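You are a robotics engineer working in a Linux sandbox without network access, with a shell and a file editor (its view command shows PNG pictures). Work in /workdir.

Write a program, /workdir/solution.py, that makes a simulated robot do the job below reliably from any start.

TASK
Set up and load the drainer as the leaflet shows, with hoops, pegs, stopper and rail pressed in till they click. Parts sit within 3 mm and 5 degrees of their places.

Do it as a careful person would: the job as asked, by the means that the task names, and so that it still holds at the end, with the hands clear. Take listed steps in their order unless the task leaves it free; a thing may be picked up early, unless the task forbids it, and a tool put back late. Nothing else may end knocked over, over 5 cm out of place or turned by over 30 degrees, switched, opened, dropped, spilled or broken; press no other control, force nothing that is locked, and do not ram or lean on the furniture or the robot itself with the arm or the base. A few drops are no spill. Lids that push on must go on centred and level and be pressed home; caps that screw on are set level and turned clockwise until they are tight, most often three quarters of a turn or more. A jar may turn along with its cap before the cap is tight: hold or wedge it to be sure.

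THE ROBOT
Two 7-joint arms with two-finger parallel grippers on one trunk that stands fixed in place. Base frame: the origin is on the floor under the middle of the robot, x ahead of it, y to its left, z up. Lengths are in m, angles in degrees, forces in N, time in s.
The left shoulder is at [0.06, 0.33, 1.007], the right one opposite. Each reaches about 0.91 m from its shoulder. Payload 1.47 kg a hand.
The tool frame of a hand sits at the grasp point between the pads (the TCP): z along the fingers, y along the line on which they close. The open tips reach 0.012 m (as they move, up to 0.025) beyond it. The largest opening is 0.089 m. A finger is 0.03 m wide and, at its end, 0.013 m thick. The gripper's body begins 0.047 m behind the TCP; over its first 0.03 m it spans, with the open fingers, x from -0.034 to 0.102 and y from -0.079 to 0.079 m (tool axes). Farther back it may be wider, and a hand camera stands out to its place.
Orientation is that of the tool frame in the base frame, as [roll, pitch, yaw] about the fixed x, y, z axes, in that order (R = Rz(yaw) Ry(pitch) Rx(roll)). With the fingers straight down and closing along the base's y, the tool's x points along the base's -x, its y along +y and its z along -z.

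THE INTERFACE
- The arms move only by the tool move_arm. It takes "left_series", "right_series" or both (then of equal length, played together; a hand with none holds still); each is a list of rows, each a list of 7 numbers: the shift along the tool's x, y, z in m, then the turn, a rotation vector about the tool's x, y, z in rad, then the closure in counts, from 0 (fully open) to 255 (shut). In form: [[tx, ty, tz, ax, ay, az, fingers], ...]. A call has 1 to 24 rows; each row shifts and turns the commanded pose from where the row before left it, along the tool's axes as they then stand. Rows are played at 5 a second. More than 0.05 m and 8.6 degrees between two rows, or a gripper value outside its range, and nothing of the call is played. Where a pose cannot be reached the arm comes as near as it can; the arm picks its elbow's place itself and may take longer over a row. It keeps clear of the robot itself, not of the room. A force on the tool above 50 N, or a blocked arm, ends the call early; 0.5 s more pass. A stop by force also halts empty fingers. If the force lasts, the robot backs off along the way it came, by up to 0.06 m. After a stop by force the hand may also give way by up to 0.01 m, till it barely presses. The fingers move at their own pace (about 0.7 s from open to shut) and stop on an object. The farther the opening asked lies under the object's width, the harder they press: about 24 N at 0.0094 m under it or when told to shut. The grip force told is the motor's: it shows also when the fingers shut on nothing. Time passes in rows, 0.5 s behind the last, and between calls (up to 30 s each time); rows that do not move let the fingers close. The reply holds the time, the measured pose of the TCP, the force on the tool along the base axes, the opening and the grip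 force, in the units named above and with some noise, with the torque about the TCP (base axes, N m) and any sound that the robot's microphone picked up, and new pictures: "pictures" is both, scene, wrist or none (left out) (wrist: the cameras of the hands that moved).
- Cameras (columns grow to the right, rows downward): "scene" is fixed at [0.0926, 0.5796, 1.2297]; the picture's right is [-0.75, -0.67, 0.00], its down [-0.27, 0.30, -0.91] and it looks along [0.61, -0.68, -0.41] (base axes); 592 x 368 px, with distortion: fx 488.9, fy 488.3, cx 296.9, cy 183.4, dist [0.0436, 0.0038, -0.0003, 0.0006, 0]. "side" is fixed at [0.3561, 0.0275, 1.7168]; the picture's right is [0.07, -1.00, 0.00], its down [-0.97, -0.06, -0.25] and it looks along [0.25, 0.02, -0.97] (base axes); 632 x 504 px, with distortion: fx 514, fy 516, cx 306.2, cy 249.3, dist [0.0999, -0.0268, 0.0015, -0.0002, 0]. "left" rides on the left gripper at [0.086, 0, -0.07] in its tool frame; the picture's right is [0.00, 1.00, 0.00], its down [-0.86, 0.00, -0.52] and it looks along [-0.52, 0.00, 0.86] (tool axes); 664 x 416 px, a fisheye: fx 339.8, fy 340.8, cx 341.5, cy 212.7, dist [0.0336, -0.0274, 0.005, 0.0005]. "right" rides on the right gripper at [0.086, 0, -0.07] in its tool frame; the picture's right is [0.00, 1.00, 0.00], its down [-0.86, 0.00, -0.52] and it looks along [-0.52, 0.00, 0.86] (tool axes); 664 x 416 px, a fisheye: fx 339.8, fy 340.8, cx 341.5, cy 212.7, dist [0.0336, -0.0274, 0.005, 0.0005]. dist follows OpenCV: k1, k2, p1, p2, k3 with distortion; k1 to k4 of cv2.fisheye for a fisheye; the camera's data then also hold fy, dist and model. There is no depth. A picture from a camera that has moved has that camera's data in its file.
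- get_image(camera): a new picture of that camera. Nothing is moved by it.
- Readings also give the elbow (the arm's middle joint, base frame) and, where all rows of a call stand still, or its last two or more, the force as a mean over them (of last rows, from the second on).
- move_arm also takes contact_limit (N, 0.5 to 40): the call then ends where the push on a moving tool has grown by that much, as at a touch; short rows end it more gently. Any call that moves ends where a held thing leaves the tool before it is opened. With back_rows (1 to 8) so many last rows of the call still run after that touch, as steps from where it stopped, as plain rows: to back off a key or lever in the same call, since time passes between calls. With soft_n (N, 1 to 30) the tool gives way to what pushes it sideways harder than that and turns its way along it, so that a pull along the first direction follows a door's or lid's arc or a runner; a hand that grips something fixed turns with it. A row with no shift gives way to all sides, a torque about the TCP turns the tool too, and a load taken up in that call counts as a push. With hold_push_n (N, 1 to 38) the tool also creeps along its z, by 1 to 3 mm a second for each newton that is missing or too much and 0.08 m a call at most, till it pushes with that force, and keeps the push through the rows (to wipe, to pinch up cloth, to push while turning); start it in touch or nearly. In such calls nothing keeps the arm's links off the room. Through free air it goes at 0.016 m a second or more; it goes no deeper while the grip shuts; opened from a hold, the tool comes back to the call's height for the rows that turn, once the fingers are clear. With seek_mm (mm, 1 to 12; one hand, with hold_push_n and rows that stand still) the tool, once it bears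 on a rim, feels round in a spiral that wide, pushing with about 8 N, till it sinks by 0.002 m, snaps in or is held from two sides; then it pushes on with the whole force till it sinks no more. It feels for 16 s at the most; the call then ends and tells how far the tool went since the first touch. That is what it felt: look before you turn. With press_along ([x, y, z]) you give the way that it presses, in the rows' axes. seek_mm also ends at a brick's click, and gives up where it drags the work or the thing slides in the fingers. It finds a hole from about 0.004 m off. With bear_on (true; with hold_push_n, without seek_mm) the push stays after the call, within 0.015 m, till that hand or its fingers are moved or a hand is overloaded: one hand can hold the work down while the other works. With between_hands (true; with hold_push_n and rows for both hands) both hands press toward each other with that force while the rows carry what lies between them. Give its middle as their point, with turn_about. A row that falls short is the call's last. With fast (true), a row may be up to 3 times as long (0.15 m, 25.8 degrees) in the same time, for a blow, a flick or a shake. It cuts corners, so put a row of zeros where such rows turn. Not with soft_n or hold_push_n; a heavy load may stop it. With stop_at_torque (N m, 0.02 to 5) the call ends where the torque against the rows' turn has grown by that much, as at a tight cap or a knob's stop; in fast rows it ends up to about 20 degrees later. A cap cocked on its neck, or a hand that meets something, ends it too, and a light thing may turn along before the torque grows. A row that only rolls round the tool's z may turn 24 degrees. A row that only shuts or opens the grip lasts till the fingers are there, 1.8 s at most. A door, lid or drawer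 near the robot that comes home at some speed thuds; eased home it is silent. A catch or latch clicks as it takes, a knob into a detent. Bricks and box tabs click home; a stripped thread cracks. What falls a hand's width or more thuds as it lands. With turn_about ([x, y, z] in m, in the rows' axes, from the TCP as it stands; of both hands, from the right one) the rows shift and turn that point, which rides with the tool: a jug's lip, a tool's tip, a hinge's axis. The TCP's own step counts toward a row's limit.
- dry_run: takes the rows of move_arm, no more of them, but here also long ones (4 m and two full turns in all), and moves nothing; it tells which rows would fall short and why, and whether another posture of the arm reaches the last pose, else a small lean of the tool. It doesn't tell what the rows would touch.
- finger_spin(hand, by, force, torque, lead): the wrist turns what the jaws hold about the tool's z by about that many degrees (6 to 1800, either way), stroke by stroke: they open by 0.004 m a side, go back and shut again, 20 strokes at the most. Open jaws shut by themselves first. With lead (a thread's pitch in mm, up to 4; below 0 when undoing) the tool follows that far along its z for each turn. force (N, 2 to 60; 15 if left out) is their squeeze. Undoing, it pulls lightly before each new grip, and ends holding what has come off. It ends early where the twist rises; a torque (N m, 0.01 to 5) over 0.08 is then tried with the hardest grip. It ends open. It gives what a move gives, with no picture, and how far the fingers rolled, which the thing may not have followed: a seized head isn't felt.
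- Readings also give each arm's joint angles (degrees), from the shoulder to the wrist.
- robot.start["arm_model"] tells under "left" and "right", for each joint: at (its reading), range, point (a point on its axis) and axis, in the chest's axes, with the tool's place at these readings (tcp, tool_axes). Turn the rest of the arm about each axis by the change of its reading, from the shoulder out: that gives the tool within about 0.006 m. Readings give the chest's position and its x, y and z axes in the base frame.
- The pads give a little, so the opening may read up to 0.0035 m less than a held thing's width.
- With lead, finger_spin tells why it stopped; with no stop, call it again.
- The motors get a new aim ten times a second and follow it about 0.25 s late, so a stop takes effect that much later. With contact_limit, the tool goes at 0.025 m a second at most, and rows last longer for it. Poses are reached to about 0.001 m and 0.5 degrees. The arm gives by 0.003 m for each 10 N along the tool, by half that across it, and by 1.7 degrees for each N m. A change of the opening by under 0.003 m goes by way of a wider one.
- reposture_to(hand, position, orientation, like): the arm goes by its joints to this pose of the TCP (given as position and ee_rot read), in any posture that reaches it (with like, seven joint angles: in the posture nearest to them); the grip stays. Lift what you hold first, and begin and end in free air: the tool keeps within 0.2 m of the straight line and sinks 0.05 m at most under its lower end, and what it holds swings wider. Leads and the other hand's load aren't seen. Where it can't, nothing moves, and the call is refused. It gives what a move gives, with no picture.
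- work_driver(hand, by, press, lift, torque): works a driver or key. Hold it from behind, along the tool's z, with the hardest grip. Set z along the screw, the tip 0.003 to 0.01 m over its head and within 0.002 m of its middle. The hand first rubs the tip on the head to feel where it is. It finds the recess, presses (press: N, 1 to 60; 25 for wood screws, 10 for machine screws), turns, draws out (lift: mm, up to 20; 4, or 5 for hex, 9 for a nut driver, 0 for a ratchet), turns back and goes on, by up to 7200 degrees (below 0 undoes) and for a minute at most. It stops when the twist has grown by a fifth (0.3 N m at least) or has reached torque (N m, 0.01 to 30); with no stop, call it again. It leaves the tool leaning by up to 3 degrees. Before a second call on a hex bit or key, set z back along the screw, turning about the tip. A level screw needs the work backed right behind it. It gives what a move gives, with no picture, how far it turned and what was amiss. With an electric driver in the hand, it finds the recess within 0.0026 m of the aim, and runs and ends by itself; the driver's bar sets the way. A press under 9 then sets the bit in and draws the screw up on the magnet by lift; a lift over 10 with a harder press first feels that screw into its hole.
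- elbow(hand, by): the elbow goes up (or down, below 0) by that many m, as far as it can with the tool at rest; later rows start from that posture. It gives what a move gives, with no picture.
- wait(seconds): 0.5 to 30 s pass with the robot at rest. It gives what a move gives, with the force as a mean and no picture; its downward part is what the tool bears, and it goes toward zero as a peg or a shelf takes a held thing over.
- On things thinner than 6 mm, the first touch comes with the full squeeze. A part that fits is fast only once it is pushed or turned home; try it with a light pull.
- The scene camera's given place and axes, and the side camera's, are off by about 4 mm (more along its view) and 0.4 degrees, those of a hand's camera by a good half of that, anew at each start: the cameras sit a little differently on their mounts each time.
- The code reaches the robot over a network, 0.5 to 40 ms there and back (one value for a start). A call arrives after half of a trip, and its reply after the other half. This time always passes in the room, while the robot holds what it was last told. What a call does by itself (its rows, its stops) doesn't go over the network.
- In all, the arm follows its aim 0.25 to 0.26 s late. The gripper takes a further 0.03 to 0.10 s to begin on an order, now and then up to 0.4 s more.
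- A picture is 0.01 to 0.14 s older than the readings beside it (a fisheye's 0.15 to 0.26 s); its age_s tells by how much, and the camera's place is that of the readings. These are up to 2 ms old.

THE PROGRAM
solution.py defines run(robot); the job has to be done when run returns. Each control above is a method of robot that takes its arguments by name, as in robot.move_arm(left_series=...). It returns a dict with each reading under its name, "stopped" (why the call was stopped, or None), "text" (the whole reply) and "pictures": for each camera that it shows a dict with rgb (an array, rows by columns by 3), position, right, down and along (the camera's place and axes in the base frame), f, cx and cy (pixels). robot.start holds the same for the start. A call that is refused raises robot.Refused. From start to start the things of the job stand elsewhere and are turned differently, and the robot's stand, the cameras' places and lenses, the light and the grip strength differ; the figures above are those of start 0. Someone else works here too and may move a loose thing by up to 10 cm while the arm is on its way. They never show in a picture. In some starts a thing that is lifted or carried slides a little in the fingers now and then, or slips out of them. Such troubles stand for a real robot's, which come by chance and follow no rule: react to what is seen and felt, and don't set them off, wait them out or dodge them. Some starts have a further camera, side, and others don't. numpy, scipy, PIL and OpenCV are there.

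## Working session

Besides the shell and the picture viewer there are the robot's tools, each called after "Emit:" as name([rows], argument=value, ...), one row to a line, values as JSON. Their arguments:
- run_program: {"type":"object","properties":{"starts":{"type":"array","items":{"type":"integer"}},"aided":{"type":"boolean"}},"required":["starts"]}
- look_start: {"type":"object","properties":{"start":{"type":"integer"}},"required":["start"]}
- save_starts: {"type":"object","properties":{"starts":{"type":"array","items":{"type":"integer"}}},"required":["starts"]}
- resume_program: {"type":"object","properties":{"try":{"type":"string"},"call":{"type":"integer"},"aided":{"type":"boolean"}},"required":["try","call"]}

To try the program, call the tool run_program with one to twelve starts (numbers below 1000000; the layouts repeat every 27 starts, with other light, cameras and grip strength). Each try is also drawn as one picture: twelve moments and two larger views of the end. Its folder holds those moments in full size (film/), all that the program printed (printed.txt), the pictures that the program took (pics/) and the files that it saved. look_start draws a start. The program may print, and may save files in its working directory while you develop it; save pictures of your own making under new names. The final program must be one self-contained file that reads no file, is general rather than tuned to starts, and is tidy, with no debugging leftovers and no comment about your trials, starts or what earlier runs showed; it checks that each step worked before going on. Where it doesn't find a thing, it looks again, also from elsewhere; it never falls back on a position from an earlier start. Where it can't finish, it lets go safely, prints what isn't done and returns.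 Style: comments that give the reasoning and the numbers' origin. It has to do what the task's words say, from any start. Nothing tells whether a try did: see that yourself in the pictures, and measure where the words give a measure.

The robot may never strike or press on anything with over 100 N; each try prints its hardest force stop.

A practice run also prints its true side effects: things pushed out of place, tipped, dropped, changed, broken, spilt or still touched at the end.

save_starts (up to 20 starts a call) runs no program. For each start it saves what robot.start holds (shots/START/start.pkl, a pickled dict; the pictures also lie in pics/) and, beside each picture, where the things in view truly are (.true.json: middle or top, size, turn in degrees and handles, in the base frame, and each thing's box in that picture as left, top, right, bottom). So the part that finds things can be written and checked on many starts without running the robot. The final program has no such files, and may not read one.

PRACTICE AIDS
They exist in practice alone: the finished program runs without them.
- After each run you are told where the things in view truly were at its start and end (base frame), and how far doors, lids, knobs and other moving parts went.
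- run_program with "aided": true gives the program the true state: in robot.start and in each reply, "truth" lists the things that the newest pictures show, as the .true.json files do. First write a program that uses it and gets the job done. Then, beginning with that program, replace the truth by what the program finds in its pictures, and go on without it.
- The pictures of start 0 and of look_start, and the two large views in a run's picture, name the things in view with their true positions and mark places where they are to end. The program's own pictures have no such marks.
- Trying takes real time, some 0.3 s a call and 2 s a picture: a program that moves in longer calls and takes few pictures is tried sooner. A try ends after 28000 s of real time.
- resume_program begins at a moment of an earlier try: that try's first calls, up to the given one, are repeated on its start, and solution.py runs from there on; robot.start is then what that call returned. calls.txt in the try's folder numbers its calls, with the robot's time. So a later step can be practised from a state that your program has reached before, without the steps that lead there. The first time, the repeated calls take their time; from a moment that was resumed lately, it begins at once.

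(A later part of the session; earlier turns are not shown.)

```bash
cd /workdir; cat > /tmp/dump.py <<'E'
import pickle,json,glob
import numpy as np
for s in range(27):
    d=pickle.load(open(f'shots/{s}/start.pkl','rb'))
    P=d['pictures']
    print('==',s, d['chest position'], d['left_position'], d['right_position'], d['left_ee_rot'],d['right_ee_rot'], list(P))
    seen={}
    for f in glob.glob(f'shots/{s}/pics/*.true.json'):
        for th in json.load(open(f))['things']:
            th=dict(th); th.pop('box',None)
            seen[json.dumps(th)]=th
    L=list(seen.values())
    b=[t for t in L if t['name']=='drainer base'][0]
    print('  base',b['centre'],b['yaw'], 'n',len(L))
    out=''
    for t in L:
        if t is b: continue
        if 'size' not in t: print('    ??',t); continue
        c=np.array(t['centre'])-b['centre']
        out+=' %s(%d,%d,%d|%d)'%(t['name'].split()[-1],*np.round(c*1000),t['yaw'])
    print('  ',out)
E
python3 /tmp/dump.py
```

```text
== 0 [0.0002, -0.0001, 1.0069] [0.3602, 0.1538, 1.0924] [0.4213, -0.1916, 1.0847] [-180.0, 0.0, 180.0] [180.0, 0.0, -180.0] ['scene', 'right', 'left', 'side']
  base [0.701, -0.005, 0.767] -90.0 n 14
    cup(10,-278,29|17) divider(-108,-136,-11|25) saucer(15,196,46|-90) saucer(15,261,46|-90) glass(-130,190,21|-90) glass(-130,280,21|-90) hoop(-140,110,24|-90) hoop(-140,65,24|-90) hoop(-140,20,24|-90) peg(-140,-30,14|-90) peg(-140,-75,14|-90) stopper(-94,-317,-3|60) rail(10,-185,45|-90)
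== 1 [-0.0, 0.0001, 1.007] [0.3762, 0.1088, 1.0967] [0.395, -0.2412, 1.0653] [-180.0, 0.0, 180.0] [-180.0, 0.0, -180.0] ['scene', 'right', 'left', 'side']
  base [0.701, -0.105, 0.767] -90.0 n 15
    cup(44,-284,29|143) divider(-135,-198,-11|86) saucer(15,196,46|-90) saucer(15,261,46|-90) glass(-130,190,21|-90) glass(-130,280,21|-90) hoop(-140,110,24|-90) hoop(-140,65,24|-90) hoop(-140,20,24|-90) peg(-140,-30,14|-90) peg(-140,-75,14|-90) stopper(-86,-266,-3|114) rail(10,-185,45|-90) board(-45,0,11|-90)
== 2 [0.0, -0.0, 1.0068] [0.342, 0.6145, 1.0258] [0.4344, -0.1594, 1.0359] [-180.0, 0.0, -180.0] [180.0, 0.0, 180.0] ['scene', 'right', 'left', 'side']
  base [0.701, 0.045, 0.767] -90.0 n 16
    ?? {'name': 'red checked tea towel', 'centre': [0.69, 0.538, 0.759], 'corners': [[0.571, 0.61, 0.754], [0.569, 0.524, 0.741], [0.785, 0.473, 0.751], [0.808, 0.525, 0.741]], 'top_z': 0.797}
    cup(-15,-271,29|32) divider(-104,-211,-11|-177) saucer(15,196,46|-90) saucer(15,261,46|-89) glass(-130,190,21|-90) glass(-130,280,21|-90) hoop(-140,110,24|-90) hoop(-140,65,24|-90) hoop(-140,20,24|-90) peg(-140,-30,14|-90) peg(-140,-75,14|-90) stopper(-66,158,-3|-173) rail(10,-185,45|-90) board(-45,0,11|-90)
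== 3 [0.0, -0.0001, 1.007] [0.3424, 0.6135, 1.0834] [0.4461, -0.1225, 1.0004] [-180.0, 0.0, 180.0] [180.0, 0.0, 180.0] ['scene', 'right', 'left', 'side']
  base [0.701, 0.045, 0.767] -90.0 n 15
    cup(49,-279,29|151) divider(-55,-236,-11|21) saucer(15,196,46|-90) saucer(15,261,46|-90) glass(-130,190,21|-90) glass(-130,280,21|-90) hoop(-140,110,24|-90) hoop(-140,65,24|-90) hoop(-140,20,24|-90) peg(-140,-30,14|-90) peg(-140,-75,14|-90) stopper(-97,-238,-3|18) rail(10,-185,45|-90) board(-45,0,11|-90)
== 4 [0.0, 0.0001, 1.0072] [0.4427, 0.1348, 1.0556] [0.4049, -0.2248, 1.0557] [-180.0, 0.0, -180.0] [180.0, 0.0, -180.0] ['scene', 'right', 'left', 'side']
  base [0.701, -0.055, 0.767] -90.0 n 15
    cup(-21,-265,29|119) divider(93,-290,-11|-34) saucer(15,196,46|-90) saucer(15,261,46|-90) glass(-130,190,21|-90) glass(-130,280,21|-90) hoop(-140,110,24|-90) hoop(-140,65,24|-90) hoop(-140,20,24|-90) peg(-140,-30,14|-90) peg(-140,-75,14|-90) stopper(-165,-242,-3|-15) rail(10,-185,45|-90) board(-45,0,11|-90)
== 5 [0.0001, -0.0001, 1.0069] [0.3818, 0.0872, 1.0663] [0.4766, -0.26, 0.9957] [-180.0, 0.0, 180.0] [-180.0, 0.0, -180.0] ['scene', 'right', 'left', 'side']
  base [0.701, -0.055, 0.767] -90.0 n 16
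    ?? {'name': 'yellow dish cloth', 'centre': [0.746, -0.514, 0.762], 'corners': [[0.751, -0.426, 0.75], [0.674, -0.566, 0.782], [0.76, -0.6, 0.751], [0.848, -0.439, 0.752]], 'top_z': 0.793}
    cup(-78,-247,29|-175) divider(-157,-273,-11|55) saucer(15,196,46|-90) saucer(15,261,46|-90) glass(-130,190,21|-90) glass(-130,280,21|-90) hoop(-140,110,24|-90) hoop(-140,65,24|-90) hoop(-140,20,24|-90) peg(-140,-30,14|-90) peg(-140,-75,14|-90) stopper(72,-239,-3|-155) rail(10,-185,45|-90) board(-45,0,11|-90)
== 6 [-0.0001, 0.0003, 1.0072] [0.4198, 0.1946, 1.0613] [0.4274, -0.1779, 1.0478] [-180.0, 0.0, 180.0] [180.0, 0.1, -180.0] ['scene', 'right', 'left', 'side']
  base [0.701, -0.005, 0.767] -90.0 n 15
    cup(110,-280,26|-119) divider(-135,-315,-11|-55) saucer(15,196,46|-90) saucer(15,261,46|-90) glass(-130,190,21|-90) glass(-130,280,21|-90) hoop(-140,110,24|-90) hoop(-140,65,24|-90) hoop(-140,20,24|-90) peg(-140,-30,14|-90) peg(-140,-75,14|-90) stopper(16,-291,-3|-118) rail(10,-185,45|-90) board(-45,0,11|-90)
== 7 [-0.0, -0.0001, 1.0069] [0.4381, 0.149, 1.0323] [0.4132, -0.2087, 1.0907] [-180.0, 0.0, 180.0] [180.0, 0.0, -180.0] ['scene', 'right', 'left', 'side']
  base [0.701, -0.005, 0.767] -90.0 n 15
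    cup(10,-271,29|-90) divider(-126,-169,-11|63) saucer(15,196,46|-90) saucer(15,261,46|-90) glass(-130,190,21|-90) glass(-130,280,21|-90) hoop(-140,110,24|-90) hoop(-140,65,24|-90) hoop(-140,20,24|-90) peg(-140,-30,14|-90) peg(-140,-75,14|-90) stopper(-70,-191,-3|-139) rail(10,-185,45|-90) board(-45,0,11|-90)
== 8 [-0.0, -0.0001, 1.0069] [0.4346, 0.1588, 1.0643] [0.583, -0.3087, 1.0098] [-180.0, 0.0, 180.0] [-180.0, 0.1, -180.0] ['scene', 'right', 'left', 'side']
  base [0.701, -0.055, 0.767] -90.0 n 16
    ?? {'name': 'yellow dish cloth', 'centre': [0.746, -0.514, 0.762], 'corners': [[0.751, -0.426, 0.75], [0.674, -0.566, 0.782], [0.76, -0.6, 0.751], [0.848, -0.439, 0.752]], 'top_z': 0.793}
    cup(28,-239,29|89) divider(50,-291,-11|91) saucer(15,196,46|-90) saucer(15,261,46|-90) glass(-130,190,21|-90) glass(-130,280,21|-90) hoop(-140,110,24|-90) hoop(-140,65,24|-90) hoop(-140,20,24|-90) peg(-140,-30,14|-90) peg(-140,-75,14|-90) stopper(-115,-236,-3|119) rail(10,-185,45|-90) board(-45,0,11|-90)
== 9 [0.0001, 0.0001, 1.007] [0.4399, 0.1435, 1.0529] [0.4902, -0.212, 0.9965] [180.0, 0.0, -180.0] [180.0, 0.0, 180.0] ['scene', 'right', 'left', 'side']
  base [0.701, -0.005, 0.767] -90.0 n 16
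    ?? {'name': 'yellow dish cloth', 'centre': [0.746, -0.464, 0.762], 'corners': [[0.751, -0.376, 0.75], [0.674, -0.516, 0.782], [0.76, -0.55, 0.751], [0.848, -0.389, 0.752]], 'top_z': 0.793}
    cup(-39,-296,29|79) divider(-121,-163,-11|-156) saucer(15,196,46|-90) saucer(15,261,46|-90) glass(-130,190,21|-90) glass(-130,280,21|-90) hoop(-140,110,24|-90) hoop(-140,65,24|-90) hoop(-140,20,24|-90) peg(-140,-30,14|-90) peg(-140,-75,14|-90) stopper(-170,-65,-3|-174) rail(10,-185,45|-90) board(-45,0,11|-90)
== 10 [-0.0, -0.0001, 1.0069] [0.473, 0.2579, 1.0086] [0.4338, -0.1617, 1.0025] [180.0, 0.0, 180.0] [-180.0, 0.0, 180.0] ['scene', 'right', 'left', 'side']
  base [0.701, 0.095, 0.767] -90.0 n 16
    ?? {'name': 'yellow dish cloth', 'centre': [0.746, -0.364, 0.762], 'corners': [[0.751, -0.276, 0.75], [0.674, -0.416, 0.782], [0.76, -0.45, 0.751], [0.848, -0.289, 0.752]], 'top_z': 0.793}
    cup(-48,-258,29|53) divider(-118,-168,-11|-151) saucer(15,196,46|-90) saucer(15,261,46|-90) glass(-130,190,21|-90) glass(-130,280,21|-90) hoop(-140,110,24|-90) hoop(-140,65,24|-90) hoop(-140,20,24|-90) peg(-140,-30,14|-90) peg(-140,-75,14|-90) stopper(-127,-286,-3|57) rail(10,-185,45|-90) board(-45,0,11|-90)
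== 11 [-0.0001, 0.0002, 1.0069] [0.4537, 0.664, 1.0022] [0.4236, -0.187, 1.0429] [180.0, 0.0, 180.0] [180.0, 0.1, -180.0] ['scene', 'right', 'left', 'side']
  base [0.699, -0.019, 0.767] 93.0 n 16
    ?? {'name': 'red checked tea towel', 'centre': [0.69, 0.488, 0.759], 'corners': [[0.571, 0.56, 0.754], [0.569, 0.474, 0.741], [0.785, 0.423, 0.751], [0.808, 0.475, 0.741]], 'top_z': 0.797}
    cup(-10,-275,29|6) divider(-47,-324,-9|62) saucer(17,210,46|-90) saucer(17,275,46|-90) glass(-128,204,21|-90) glass(-128,294,21|-90) hoop(-138,124,24|-90) hoop(-138,79,24|-90) hoop(-138,34,24|-90) peg(-138,-16,14|-90) peg(-138,-61,14|-90) stopper(114,-252,-15|165) rail(12,-171,45|-90) board(-43,14,11|-90)
== 12 [-0.0001, -0.0001, 1.0071] [0.4197, 0.1953, 1.0116] [0.5222, -0.3049, 0.9987] [-180.0, 0.0, 180.0] [180.0, 0.0, 180.0] ['scene', 'right', 'left', 'side']
  base [0.701, -0.005, 0.767] -90.0 n 16
    ?? {'name': 'yellow dish cloth', 'centre': [0.746, -0.464, 0.762], 'corners': [[0.751, -0.376, 0.75], [0.674, -0.516, 0.782], [0.76, -0.55, 0.751], [0.848, -0.389, 0.752]], 'top_z': 0.793}
    cup(-66,-262,29|113) divider(-148,-187,-11|-79) saucer(15,196,46|-90) saucer(15,261,46|-90) glass(-130,190,21|-90) glass(-130,280,21|-90) hoop(-140,110,24|-90) hoop(-140,65,24|-90) hoop(-140,20,24|-90) peg(-140,-30,14|-90) peg(-140,-75,14|-90) stopper(-174,-58,-3|148) rail(10,-185,45|-90) crate(49,-485,-2|-90)
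== 13 [0.0001, -0.0001, 1.007] [0.4507, 0.1053, 1.0304] [0.4235, -0.3255, 1.0668] [-180.0, 0.0, 180.0] [-180.0, 0.0, 180.0] ['scene', 'right', 'left', 'side']
  base [0.701, -0.105, 0.767] -90.0 n 15
    cup(-11,-282,29|85) divider(-177,-307,-13|106) saucer(15,196,46|-90) saucer(15,261,46|-90) glass(-130,190,21|-90) glass(-130,280,21|-90) hoop(-140,110,24|-90) hoop(-140,65,24|-90) hoop(-140,20,24|-90) peg(-140,-30,14|-90) peg(-140,-75,14|-90) stopper(-150,-213,-3|-32) rail(10,-185,45|-90) board(-45,0,11|-90)
== 14 [-0.0002, -0.0, 1.007] [0.3847, 0.257, 1.0957] [0.452, -0.0996, 1.0443] [-180.0, 0.1, 180.0] [180.0, 0.0, 180.0] ['scene', 'right', 'left', 'side']
  base [0.701, 0.095, 0.767] -90.0 n 15
    cup(-83,-279,29|85) divider(-109,-110,-11|-9) saucer(15,196,46|-90) saucer(15,261,46|-90) glass(-130,190,21|-90) glass(-130,280,21|-90) hoop(-140,110,24|-90) hoop(-140,65,24|-90) hoop(-140,20,24|-90) peg(-140,-30,14|-90) peg(-140,-75,14|-90) stopper(74,-303,-3|156) rail(10,-185,45|-90) board(-45,0,11|-90)
== 15 [-0.0003, 0.0001, 1.0072] [0.4784, 0.2377, 1.0136] [0.4285, -0.1749, 1.0747] [180.0, 0.1, 180.0] [180.0, 0.1, 180.0] ['scene', 'right', 'left', 'side']
  base [0.701, 0.045, 0.767] -90.0 n 16
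    ?? {'name': 'red checked tea towel', 'centre': [0.69, 0.538, 0.759], 'corners': [[0.571, 0.61, 0.754], [0.569, 0.524, 0.741], [0.785, 0.473, 0.751], [0.808, 0.525, 0.741]], 'top_z': 0.797}
    cup(59,-279,29|34) divider(-100,-306,-11|-58) saucer(15,196,46|-90) saucer(15,261,46|-90) glass(-130,190,21|-90) glass(-130,280,21|-90) hoop(-140,110,24|-90) hoop(-140,65,24|-90) hoop(-140,20,24|-90) peg(-140,-30,14|-90) peg(-140,-75,14|-90) stopper(-70,-190,-3|9) rail(10,-185,45|-90) board(-45,0,11|-90)
== 16 [-0.0, -0.0002, 1.007] [0.376, 0.1088, 1.08] [0.5062, -0.272, 0.9896] [-180.0, 0.0, 180.0] [180.0, 0.0, 180.0] ['scene', 'right', 'left', 'side']
  base [0.701, -0.005, 0.767] -90.0 n 16
    ?? {'name': 'yellow dish cloth', 'centre': [0.746, -0.464, 0.762], 'corners': [[0.751, -0.376, 0.75], [0.674, -0.516, 0.782], [0.76, -0.55, 0.751], [0.848, -0.389, 0.752]], 'top_z': 0.793}
    cup(-20,-263,29|-107) divider(-106,-205,-11|-175) saucer(15,196,46|-90) saucer(15,261,46|-90) glass(-130,190,21|-90) glass(-130,280,21|-90) hoop(-140,110,24|-90) hoop(-140,65,24|-90) hoop(-140,20,24|-90) peg(-140,-30,14|-90) peg(-140,-75,14|-90) stopper(-110,-139,-3|5) rail(10,-185,45|-90) board(-45,0,11|-90)
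== 17 [-0.0001, -0.0001, 1.007] [0.4189, 0.1968, 1.0686] [0.3735, -0.1179, 1.0739] [180.0, 0.0, 180.0] [-180.0, 0.0, -180.0] ['scene', 'right', 'left', 'side']
  base [0.701, 0.045, 0.767] -90.0 n 15
    cup(-56,-248,29|104) divider(-162,-190,-11|-60) saucer(15,196,46|-90) saucer(15,261,46|-90) glass(-130,190,21|-90) glass(-130,280,21|-90) hoop(-140,110,24|-90) hoop(-140,65,24|-90) hoop(-140,20,24|-90) peg(-140,-30,14|-90) peg(-140,-75,14|-90) stopper(-173,-36,-3|174) rail(10,-185,45|-90) board(-45,0,11|-90)
== 18 [0.0, -0.0002, 1.0069] [0.4132, 0.2086, 1.077] [0.4256, -0.1821, 1.044] [180.0, 0.0, -180.0] [180.0, 0.1, 180.0] ['scene', 'right', 'left', 'side']
  base [0.701, 0.045, 0.767] -90.0 n 15
    cup(-30,-245,29|-176) divider(-124,-143,-11|137) saucer(15,196,46|-90) saucer(15,261,46|-90) glass(-130,190,21|-90) glass(-130,280,21|-90) hoop(-140,110,24|-90) hoop(-140,65,24|-90) hoop(-140,20,24|-90) peg(-140,-30,14|-90) peg(-140,-75,14|-90) stopper(-98,-38,-3|167) rail(10,-185,45|-90) board(-45,0,11|-90)
== 19 [-0.0001, -0.0, 1.007] [0.4439, 0.1304, 0.9896] [0.4148, -0.2052, 1.045] [180.0, 0.0, 180.0] [-180.0, 0.1, 180.0] ['scene', 'right', 'left', 'side']
  base [0.701, -0.005, 0.767] -90.0 n 15
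    cup(-13,-266,29|81) divider(-144,-298,-11|-64) saucer(15,196,46|-90) saucer(15,261,46|-90) glass(-130,190,21|-90) glass(-130,280,21|-90) hoop(-140,110,24|-90) hoop(-140,65,24|-90) hoop(-140,20,24|-90) peg(-140,-30,14|-90) peg(-140,-75,14|-90) stopper(-168,-218,-3|122) rail(10,-185,45|-90) board(-45,0,11|-90)
== 20 [-0.0, -0.0001, 1.0069] [0.4463, 0.1223, 1.0314] [0.4321, -0.166, 1.0213] [180.0, 0.0, -180.0] [180.0, 0.0, -180.0] ['scene', 'right', 'left', 'side']
  base [0.701, -0.005, 0.767] -90.0 n 15
    cup(75,-288,29|-115) divider(-116,-196,-11|83) saucer(15,196,46|-90) saucer(15,261,46|-90) glass(-130,190,21|-90) glass(-130,280,21|-90) hoop(-140,110,24|-90) hoop(-140,65,24|-90) hoop(-140,20,24|-90) peg(-140,-30,14|-90) peg(-140,-75,14|-90) stopper(-80,-305,-3|-49) rail(10,-185,45|-90) board(-45,0,11|-90)
== 21 [-0.0, -0.0, 1.0071] [0.4533, 0.218, 1.0847] [0.4146, -0.2058, 1.0925] [180.0, 0.0, 180.0] [180.0, 0.0, 180.0] ['scene', 'right', 'left', 'side']
  base [0.701, -0.005, 0.767] -90.0 n 15
    cup(-86,-293,29|-70) divider(-87,-190,-11|-172) saucer(15,196,46|-90) saucer(15,261,46|-90) glass(-130,190,21|-90) glass(-130,280,21|-90) hoop(-140,110,24|-90) hoop(-140,65,24|-90) hoop(-140,20,24|-90) peg(-140,-30,14|-90) peg(-140,-75,14|-90) stopper(-176,-88,-3|-109) rail(10,-185,45|-90) board(-45,0,11|-90)
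== 22 [-0.0, 0.0001, 1.0069] [0.4298, 0.1717, 1.0398] [0.4168, -0.2012, 1.0213] [-180.0, 0.0, -180.0] [-180.0, 0.0, -180.0] ['scene', 'right', 'left', 'side']
  base [0.701, -0.005, 0.767] -90.0 n 15
    cup(-16,-276,29|163) divider(-159,-174,-11|-146) saucer(15,196,46|-90) saucer(15,261,46|-90) glass(-130,190,21|-90) glass(-130,280,21|-90) hoop(-140,110,24|-90) hoop(-140,65,24|-90) hoop(-140,20,24|-90) peg(-140,-30,14|-90) peg(-140,-75,14|-90) stopper(-80,-246,-3|178) rail(10,-185,45|-90) board(-45,0,11|-90)
== 23 [-0.0001, 0.0, 1.0071] [0.4917, 0.0821, 1.0362] [0.3997, -0.233, 1.0653] [-180.0, 0.1, -180.0] [-180.0, 0.0, -180.0] ['scene', 'right', 'left', 'side']
  base [0.701, -0.105, 0.767] -90.0 n 15
    cup(-9,-275,29|137) divider(-143,-313,-11|102) saucer(15,196,46|-90) saucer(15,261,46|-90) glass(-130,190,21|-90) glass(-130,280,21|-90) hoop(-140,110,24|-90) hoop(-140,65,24|-90) hoop(-140,20,24|-90) peg(-140,-30,14|-90) peg(-140,-75,14|-90) stopper(107,-236,-15|-45) rail(10,-185,45|-90) board(-45,0,11|-90)
== 24 [0.0, 0.0, 1.0071] [0.4362, 0.1548, 0.9912] [0.4282, -0.1756, 1.0699] [180.0, 0.0, -180.0] [180.0, 0.1, 180.0] ['scene', 'right', 'left', 'side']
  base [0.701, -0.005, 0.767] -90.0 n 15
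    cup(9,-284,29|-63) divider(-80,-283,-11|60) saucer(15,196,46|-90) saucer(15,261,46|-90) glass(-130,190,21|-90) glass(-130,280,21|-90) hoop(-140,110,24|-90) hoop(-140,65,24|-90) hoop(-140,20,24|-90) peg(-140,-30,14|-90) peg(-140,-75,14|-90) stopper(-88,-197,-3|63) rail(10,-185,45|-90) board(-45,0,11|-90)
== 25 [-0.0001, -0.0001, 1.007] [0.4205, 0.1933, 1.0155] [0.3673, -0.1359, 1.0791] [180.0, 0.0, -180.0] [-180.0, 0.0, -180.0] ['scene', 'right', 'left', 'side']
  base [0.701, -0.005, 0.767] -90.0 n 15
    cup(45,-265,29|22) divider(-131,-188,-11|108) saucer(15,196,46|-90) saucer(15,261,46|-90) glass(-130,190,21|-90) glass(-130,280,21|-90) hoop(-140,110,24|-90) hoop(-140,65,24|-90) hoop(-140,20,24|-90) peg(-140,-30,14|-90) peg(-140,-75,14|-90) stopper(-61,-274,-3|-112) rail(10,-185,45|-90) board(-45,0,11|-90)
== 26 [0.0001, 0.0, 1.0069] [0.3647, 0.1419, 1.0784] [0.4037, -0.2264, 1.0655] [180.0, 0.0, 180.0] [-180.0, 0.0, 180.0] ['scene', 'right', 'left', 'side']
  base [0.701, -0.005, 0.767] -90.0 n 14
    cup(-34,-287,29|-127) divider(-153,-268,-11|16) saucer(15,196,46|-90) saucer(15,261,46|-90) glass(-130,190,21|-90) glass(-130,280,21|-90) hoop(-140,110,24|-90) hoop(-140,65,24|-90) hoop(-140,20,24|-90) peg(-140,-30,14|-90) peg(-140,-75,14|-90) stopper(-175,-204,-3|28) rail(10,-185,45|-90)
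```

```bash
cd /workdir; mkdir -p v; python3 -c "
import cv2,numpy as np
im=cv2.imread('shots/0/pics/000_side.png')
cv2.imwrite('v/a.png',cv2.resize(im[0:300,150:540],None,fx=4,fy=4,interpolation=cv2.INTER_CUBIC))
im=cv2.imread('shots/0/pics/000_scene.png')
cv2.imwrite('v/b.png',cv2.resize(im[50:360,60:450],None,fx=4,fy=4,interpolation=cv2.INTER_CUBIC))
"
```

```text
(no output)
```

View /workdir/v/a.png

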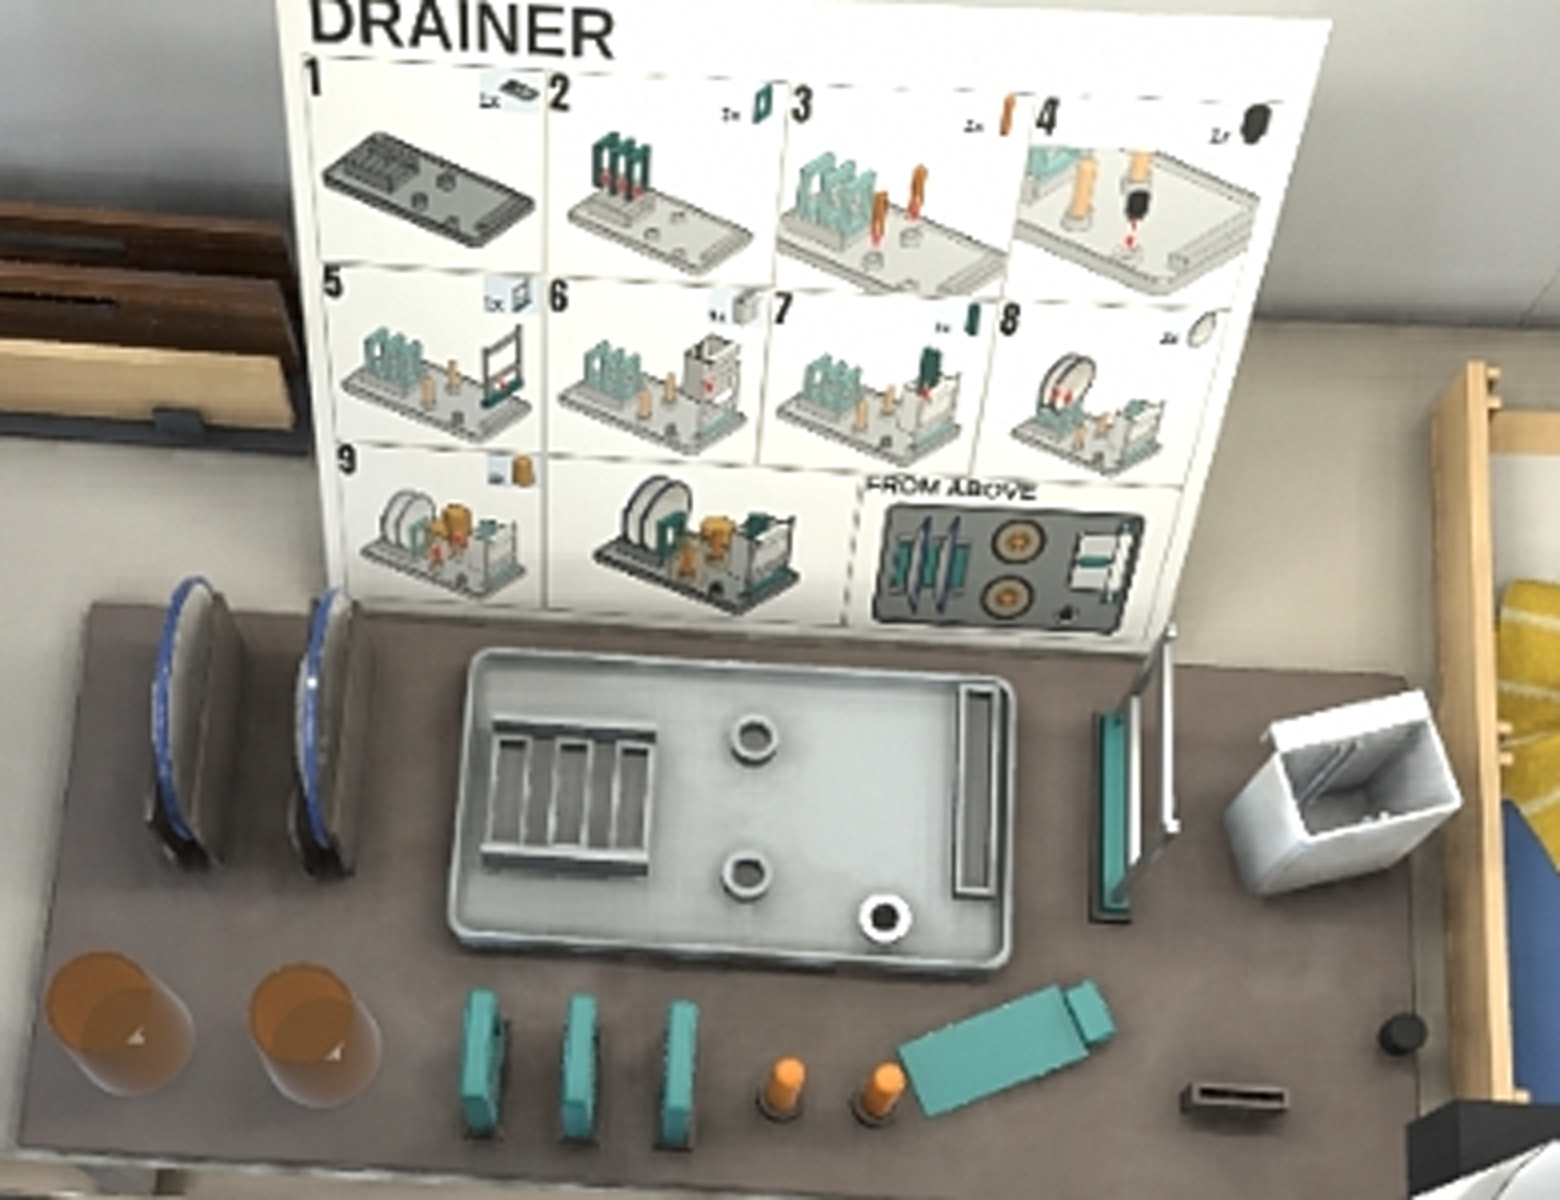

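View /workdir/v/b.png

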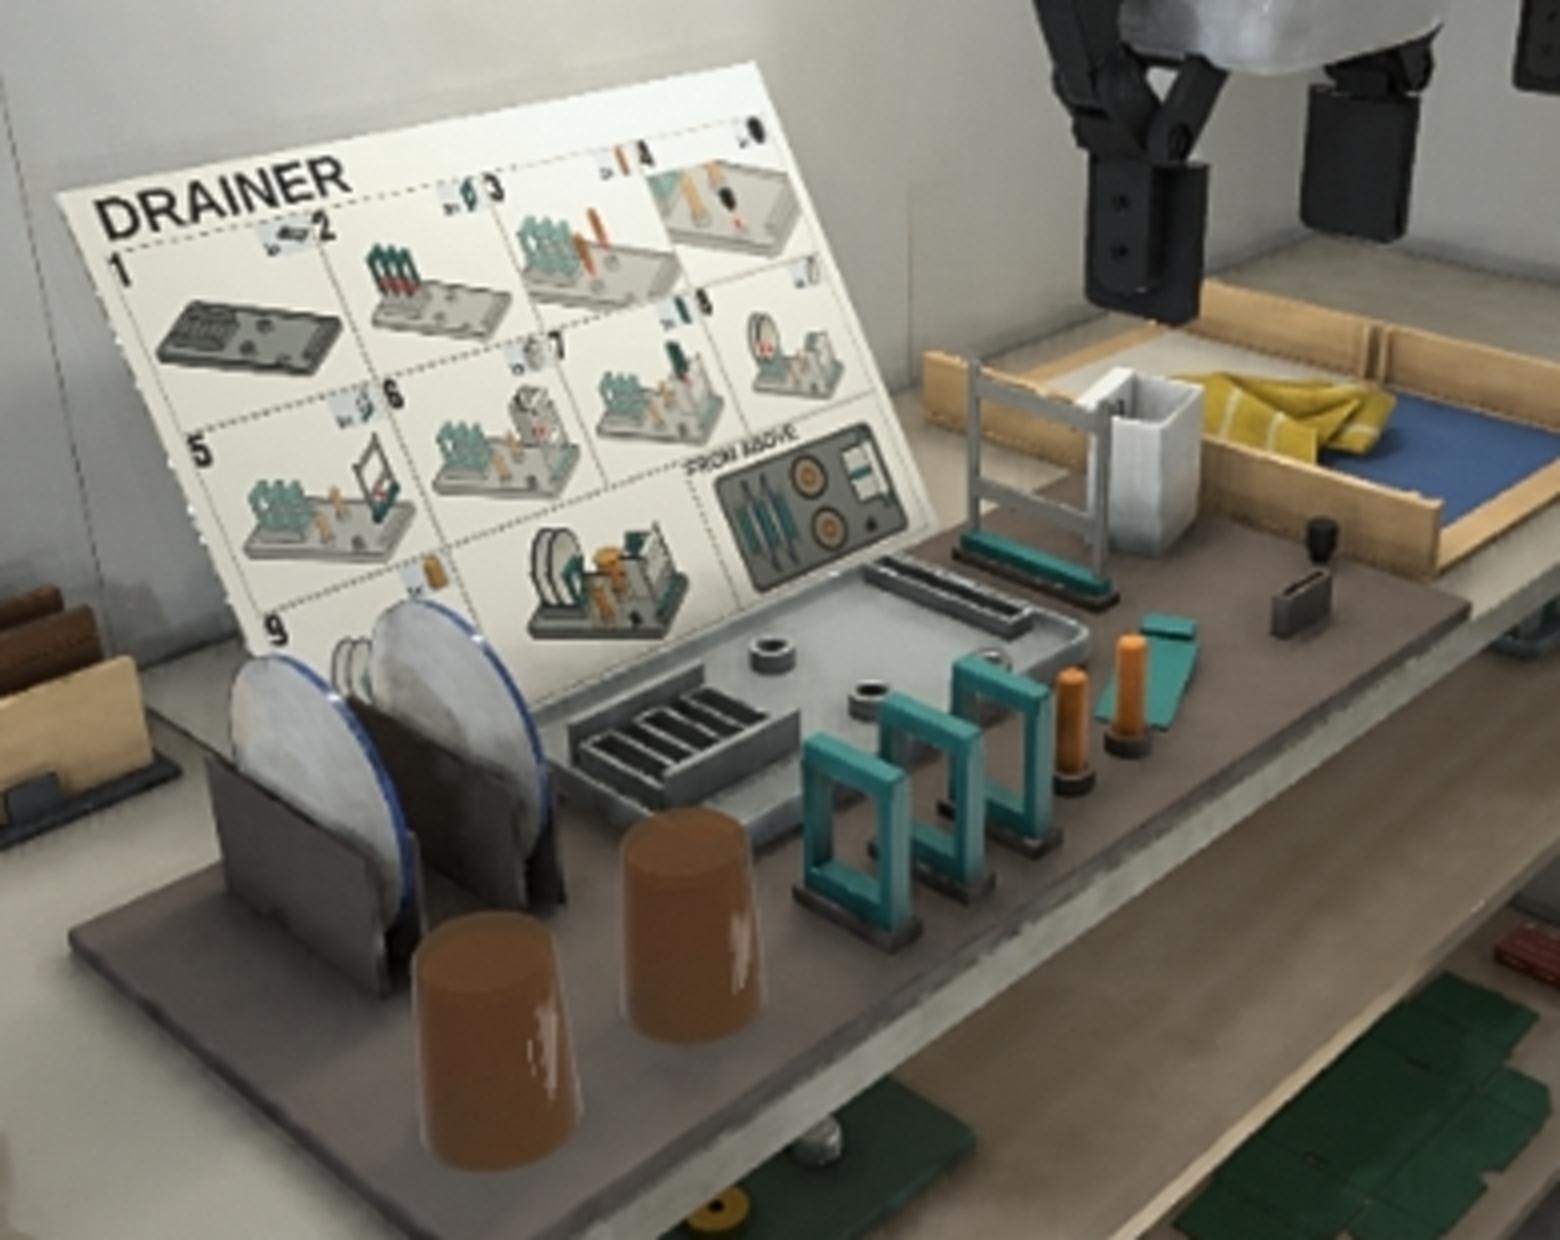

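Emit:
look_start(start=11)

```text
time_s: 0.0
left_position: [0.4537, 0.664, 1.0022]
left_ee_rot: [180.0, 0.0, 180.0]
left_contact_force: [-0.2, -0.3, -0.6]
left_torque: [0.03, -0.01, -0.03]
left_gripper_width: 0.0885
left_grasp_force: 0.1
left_joint angles: [-37.2, 7.7, -3.4, 101.7, 0.5, 70.5, 139.3]
left_elbow: [0.1284, 0.3879, 1.2908]
right_position: [0.4236, -0.187, 1.0429]
right_ee_rot: [180.0, 0.1, -180.0]
right_contact_force: [0.1, -0.1, 0.2]
right_torque: [-0.02, 0.03, -0.05]
right_gripper_width: 0.0888
right_grasp_force: 0.1
right_joint angles: [82.7, -29.2, -49.2, 121.0, -22.1, 79.8, -138.4]
right_elbow: [0.0846, -0.4476, 1.279]
chest position: [-0.0001, 0.0002, 1.0069]
chest axes: [[1.0, 0.0, 0.0], [0.0, 1.0, 0.0], [0.0, 0.0, 1.0]]
pictures: runs/003_start11/pics/000_scene.png, runs/003_start11/pics/000_right.png, runs/003_start11/pics/000_left.png, runs/003_start11/pics/000_side.png
```

View /workdir/runs/003_start11/pics/000_side.png

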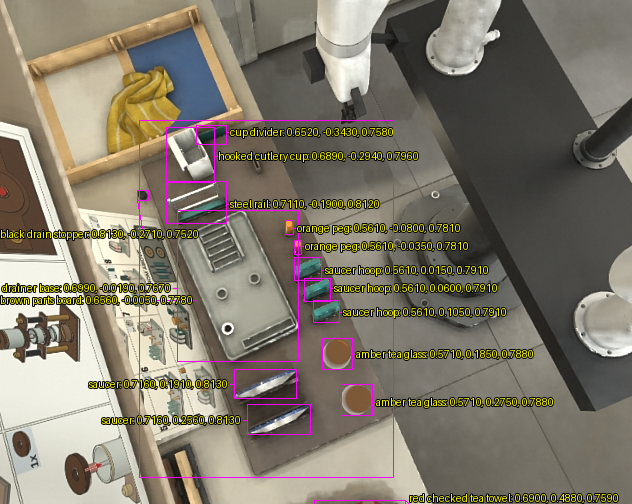

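```bash
cd /workdir; cat > camlib.py <<'E'
import numpy as np, cv2, pickle, json, glob
def project(cam, P):
    P=np.asarray(P,float); sh=P.shape[:-1]
    d=P.reshape(-1,3)-np.asarray(cam['position'])
    x=d@np.asarray(cam['right']); y=d@np.asarray(cam['down']); z=d@np.asarray(cam['along'])
    k=np.asarray(cam.get('dist',[0]*5),float)
    if cam.get('model')=='fisheye':
        r=np.hypot(x,y)+1e-12; th=np.arctan2(r,z); t2=th*th
        td=th*(1+t2*(k[0]+t2*(k[1]+t2*(k[2]+t2*k[3]))))
        u=x/r*td; v=y/r*td
    else:
        a=x/z; b=y/z; r2=a*a+b*b; g=1+r2*(k[0]+r2*(k[1]+r2*k[4]))
        u=a*g+2*k[2]*a*b+k[3]*(r2+2*a*a); v=b*g+k[2]*(r2+2*b*b)+2*k[3]*a*b
    return np.stack([cam['f']*u+cam['cx'],cam.get('fy',cam['f'])*v+cam['cy']],-1).reshape(*sh,2)
def ortho(cam,x0,x1,y0,y1,z,res):
    xs=np.arange(x1,x0,-res); ys=np.arange(y1,y0,-res)
    X,Y=np.meshgrid(xs,ys,indexing='ij')
    uv=project(cam,np.stack([X,Y,np.full_like(X,z)],-1)).astype(np.float32)
    return cv2.remap(cam['rgb'],uv[...,0],uv[...,1],cv2.INTER_CUBIC)
def load(s): return pickle.load(open(f'/workdir/shots/{s}/start.pkl','rb'))
def truth(s):
    seen={}
    for f in glob.glob(f'/workdir/shots/{s}/pics/*.true.json'):
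        for th in json.load(open(f))['things']:
            th=dict(th); th.pop('box',None); seen[json.dumps(th)]=th
    return list(seen.values())
def loadpic(path):
    c=json.load(open(path.replace('.png','.json'))); c['rgb']=cv2.imread(path)[...,::-1].copy()
    for k in ('position','right','down','along'): c[k]=np.array(c[k])
    return c
def save(name,rgb): cv2.imwrite('/workdir/v/'+name,np.ascontiguousarray(rgb[...,::-1]))
E
python3 -c "
from camlib import *
T=[]
for s in range(27):
    d=load(s); b=[t for t in truth(s) if t['name']=='drainer base'][0]
    y=b['centre'][1]
    o=ortho(d['pictures']['side'],0.47,0.87,y-0.42,y+0.38,0.76,0.00125)
    cv2.putText(o,str(s),(5,25),0,0.9,(255,0,0),2); T.append(o[:320,:640])
T+= [T[0]*0]*3
for k in range(2):
    save(f'm{k}.png',np.vstack([np.hstack(T[k*15+3*i:k*15+3*i+3]) for i in range(5)]))
"
```

```text
(no output)
```

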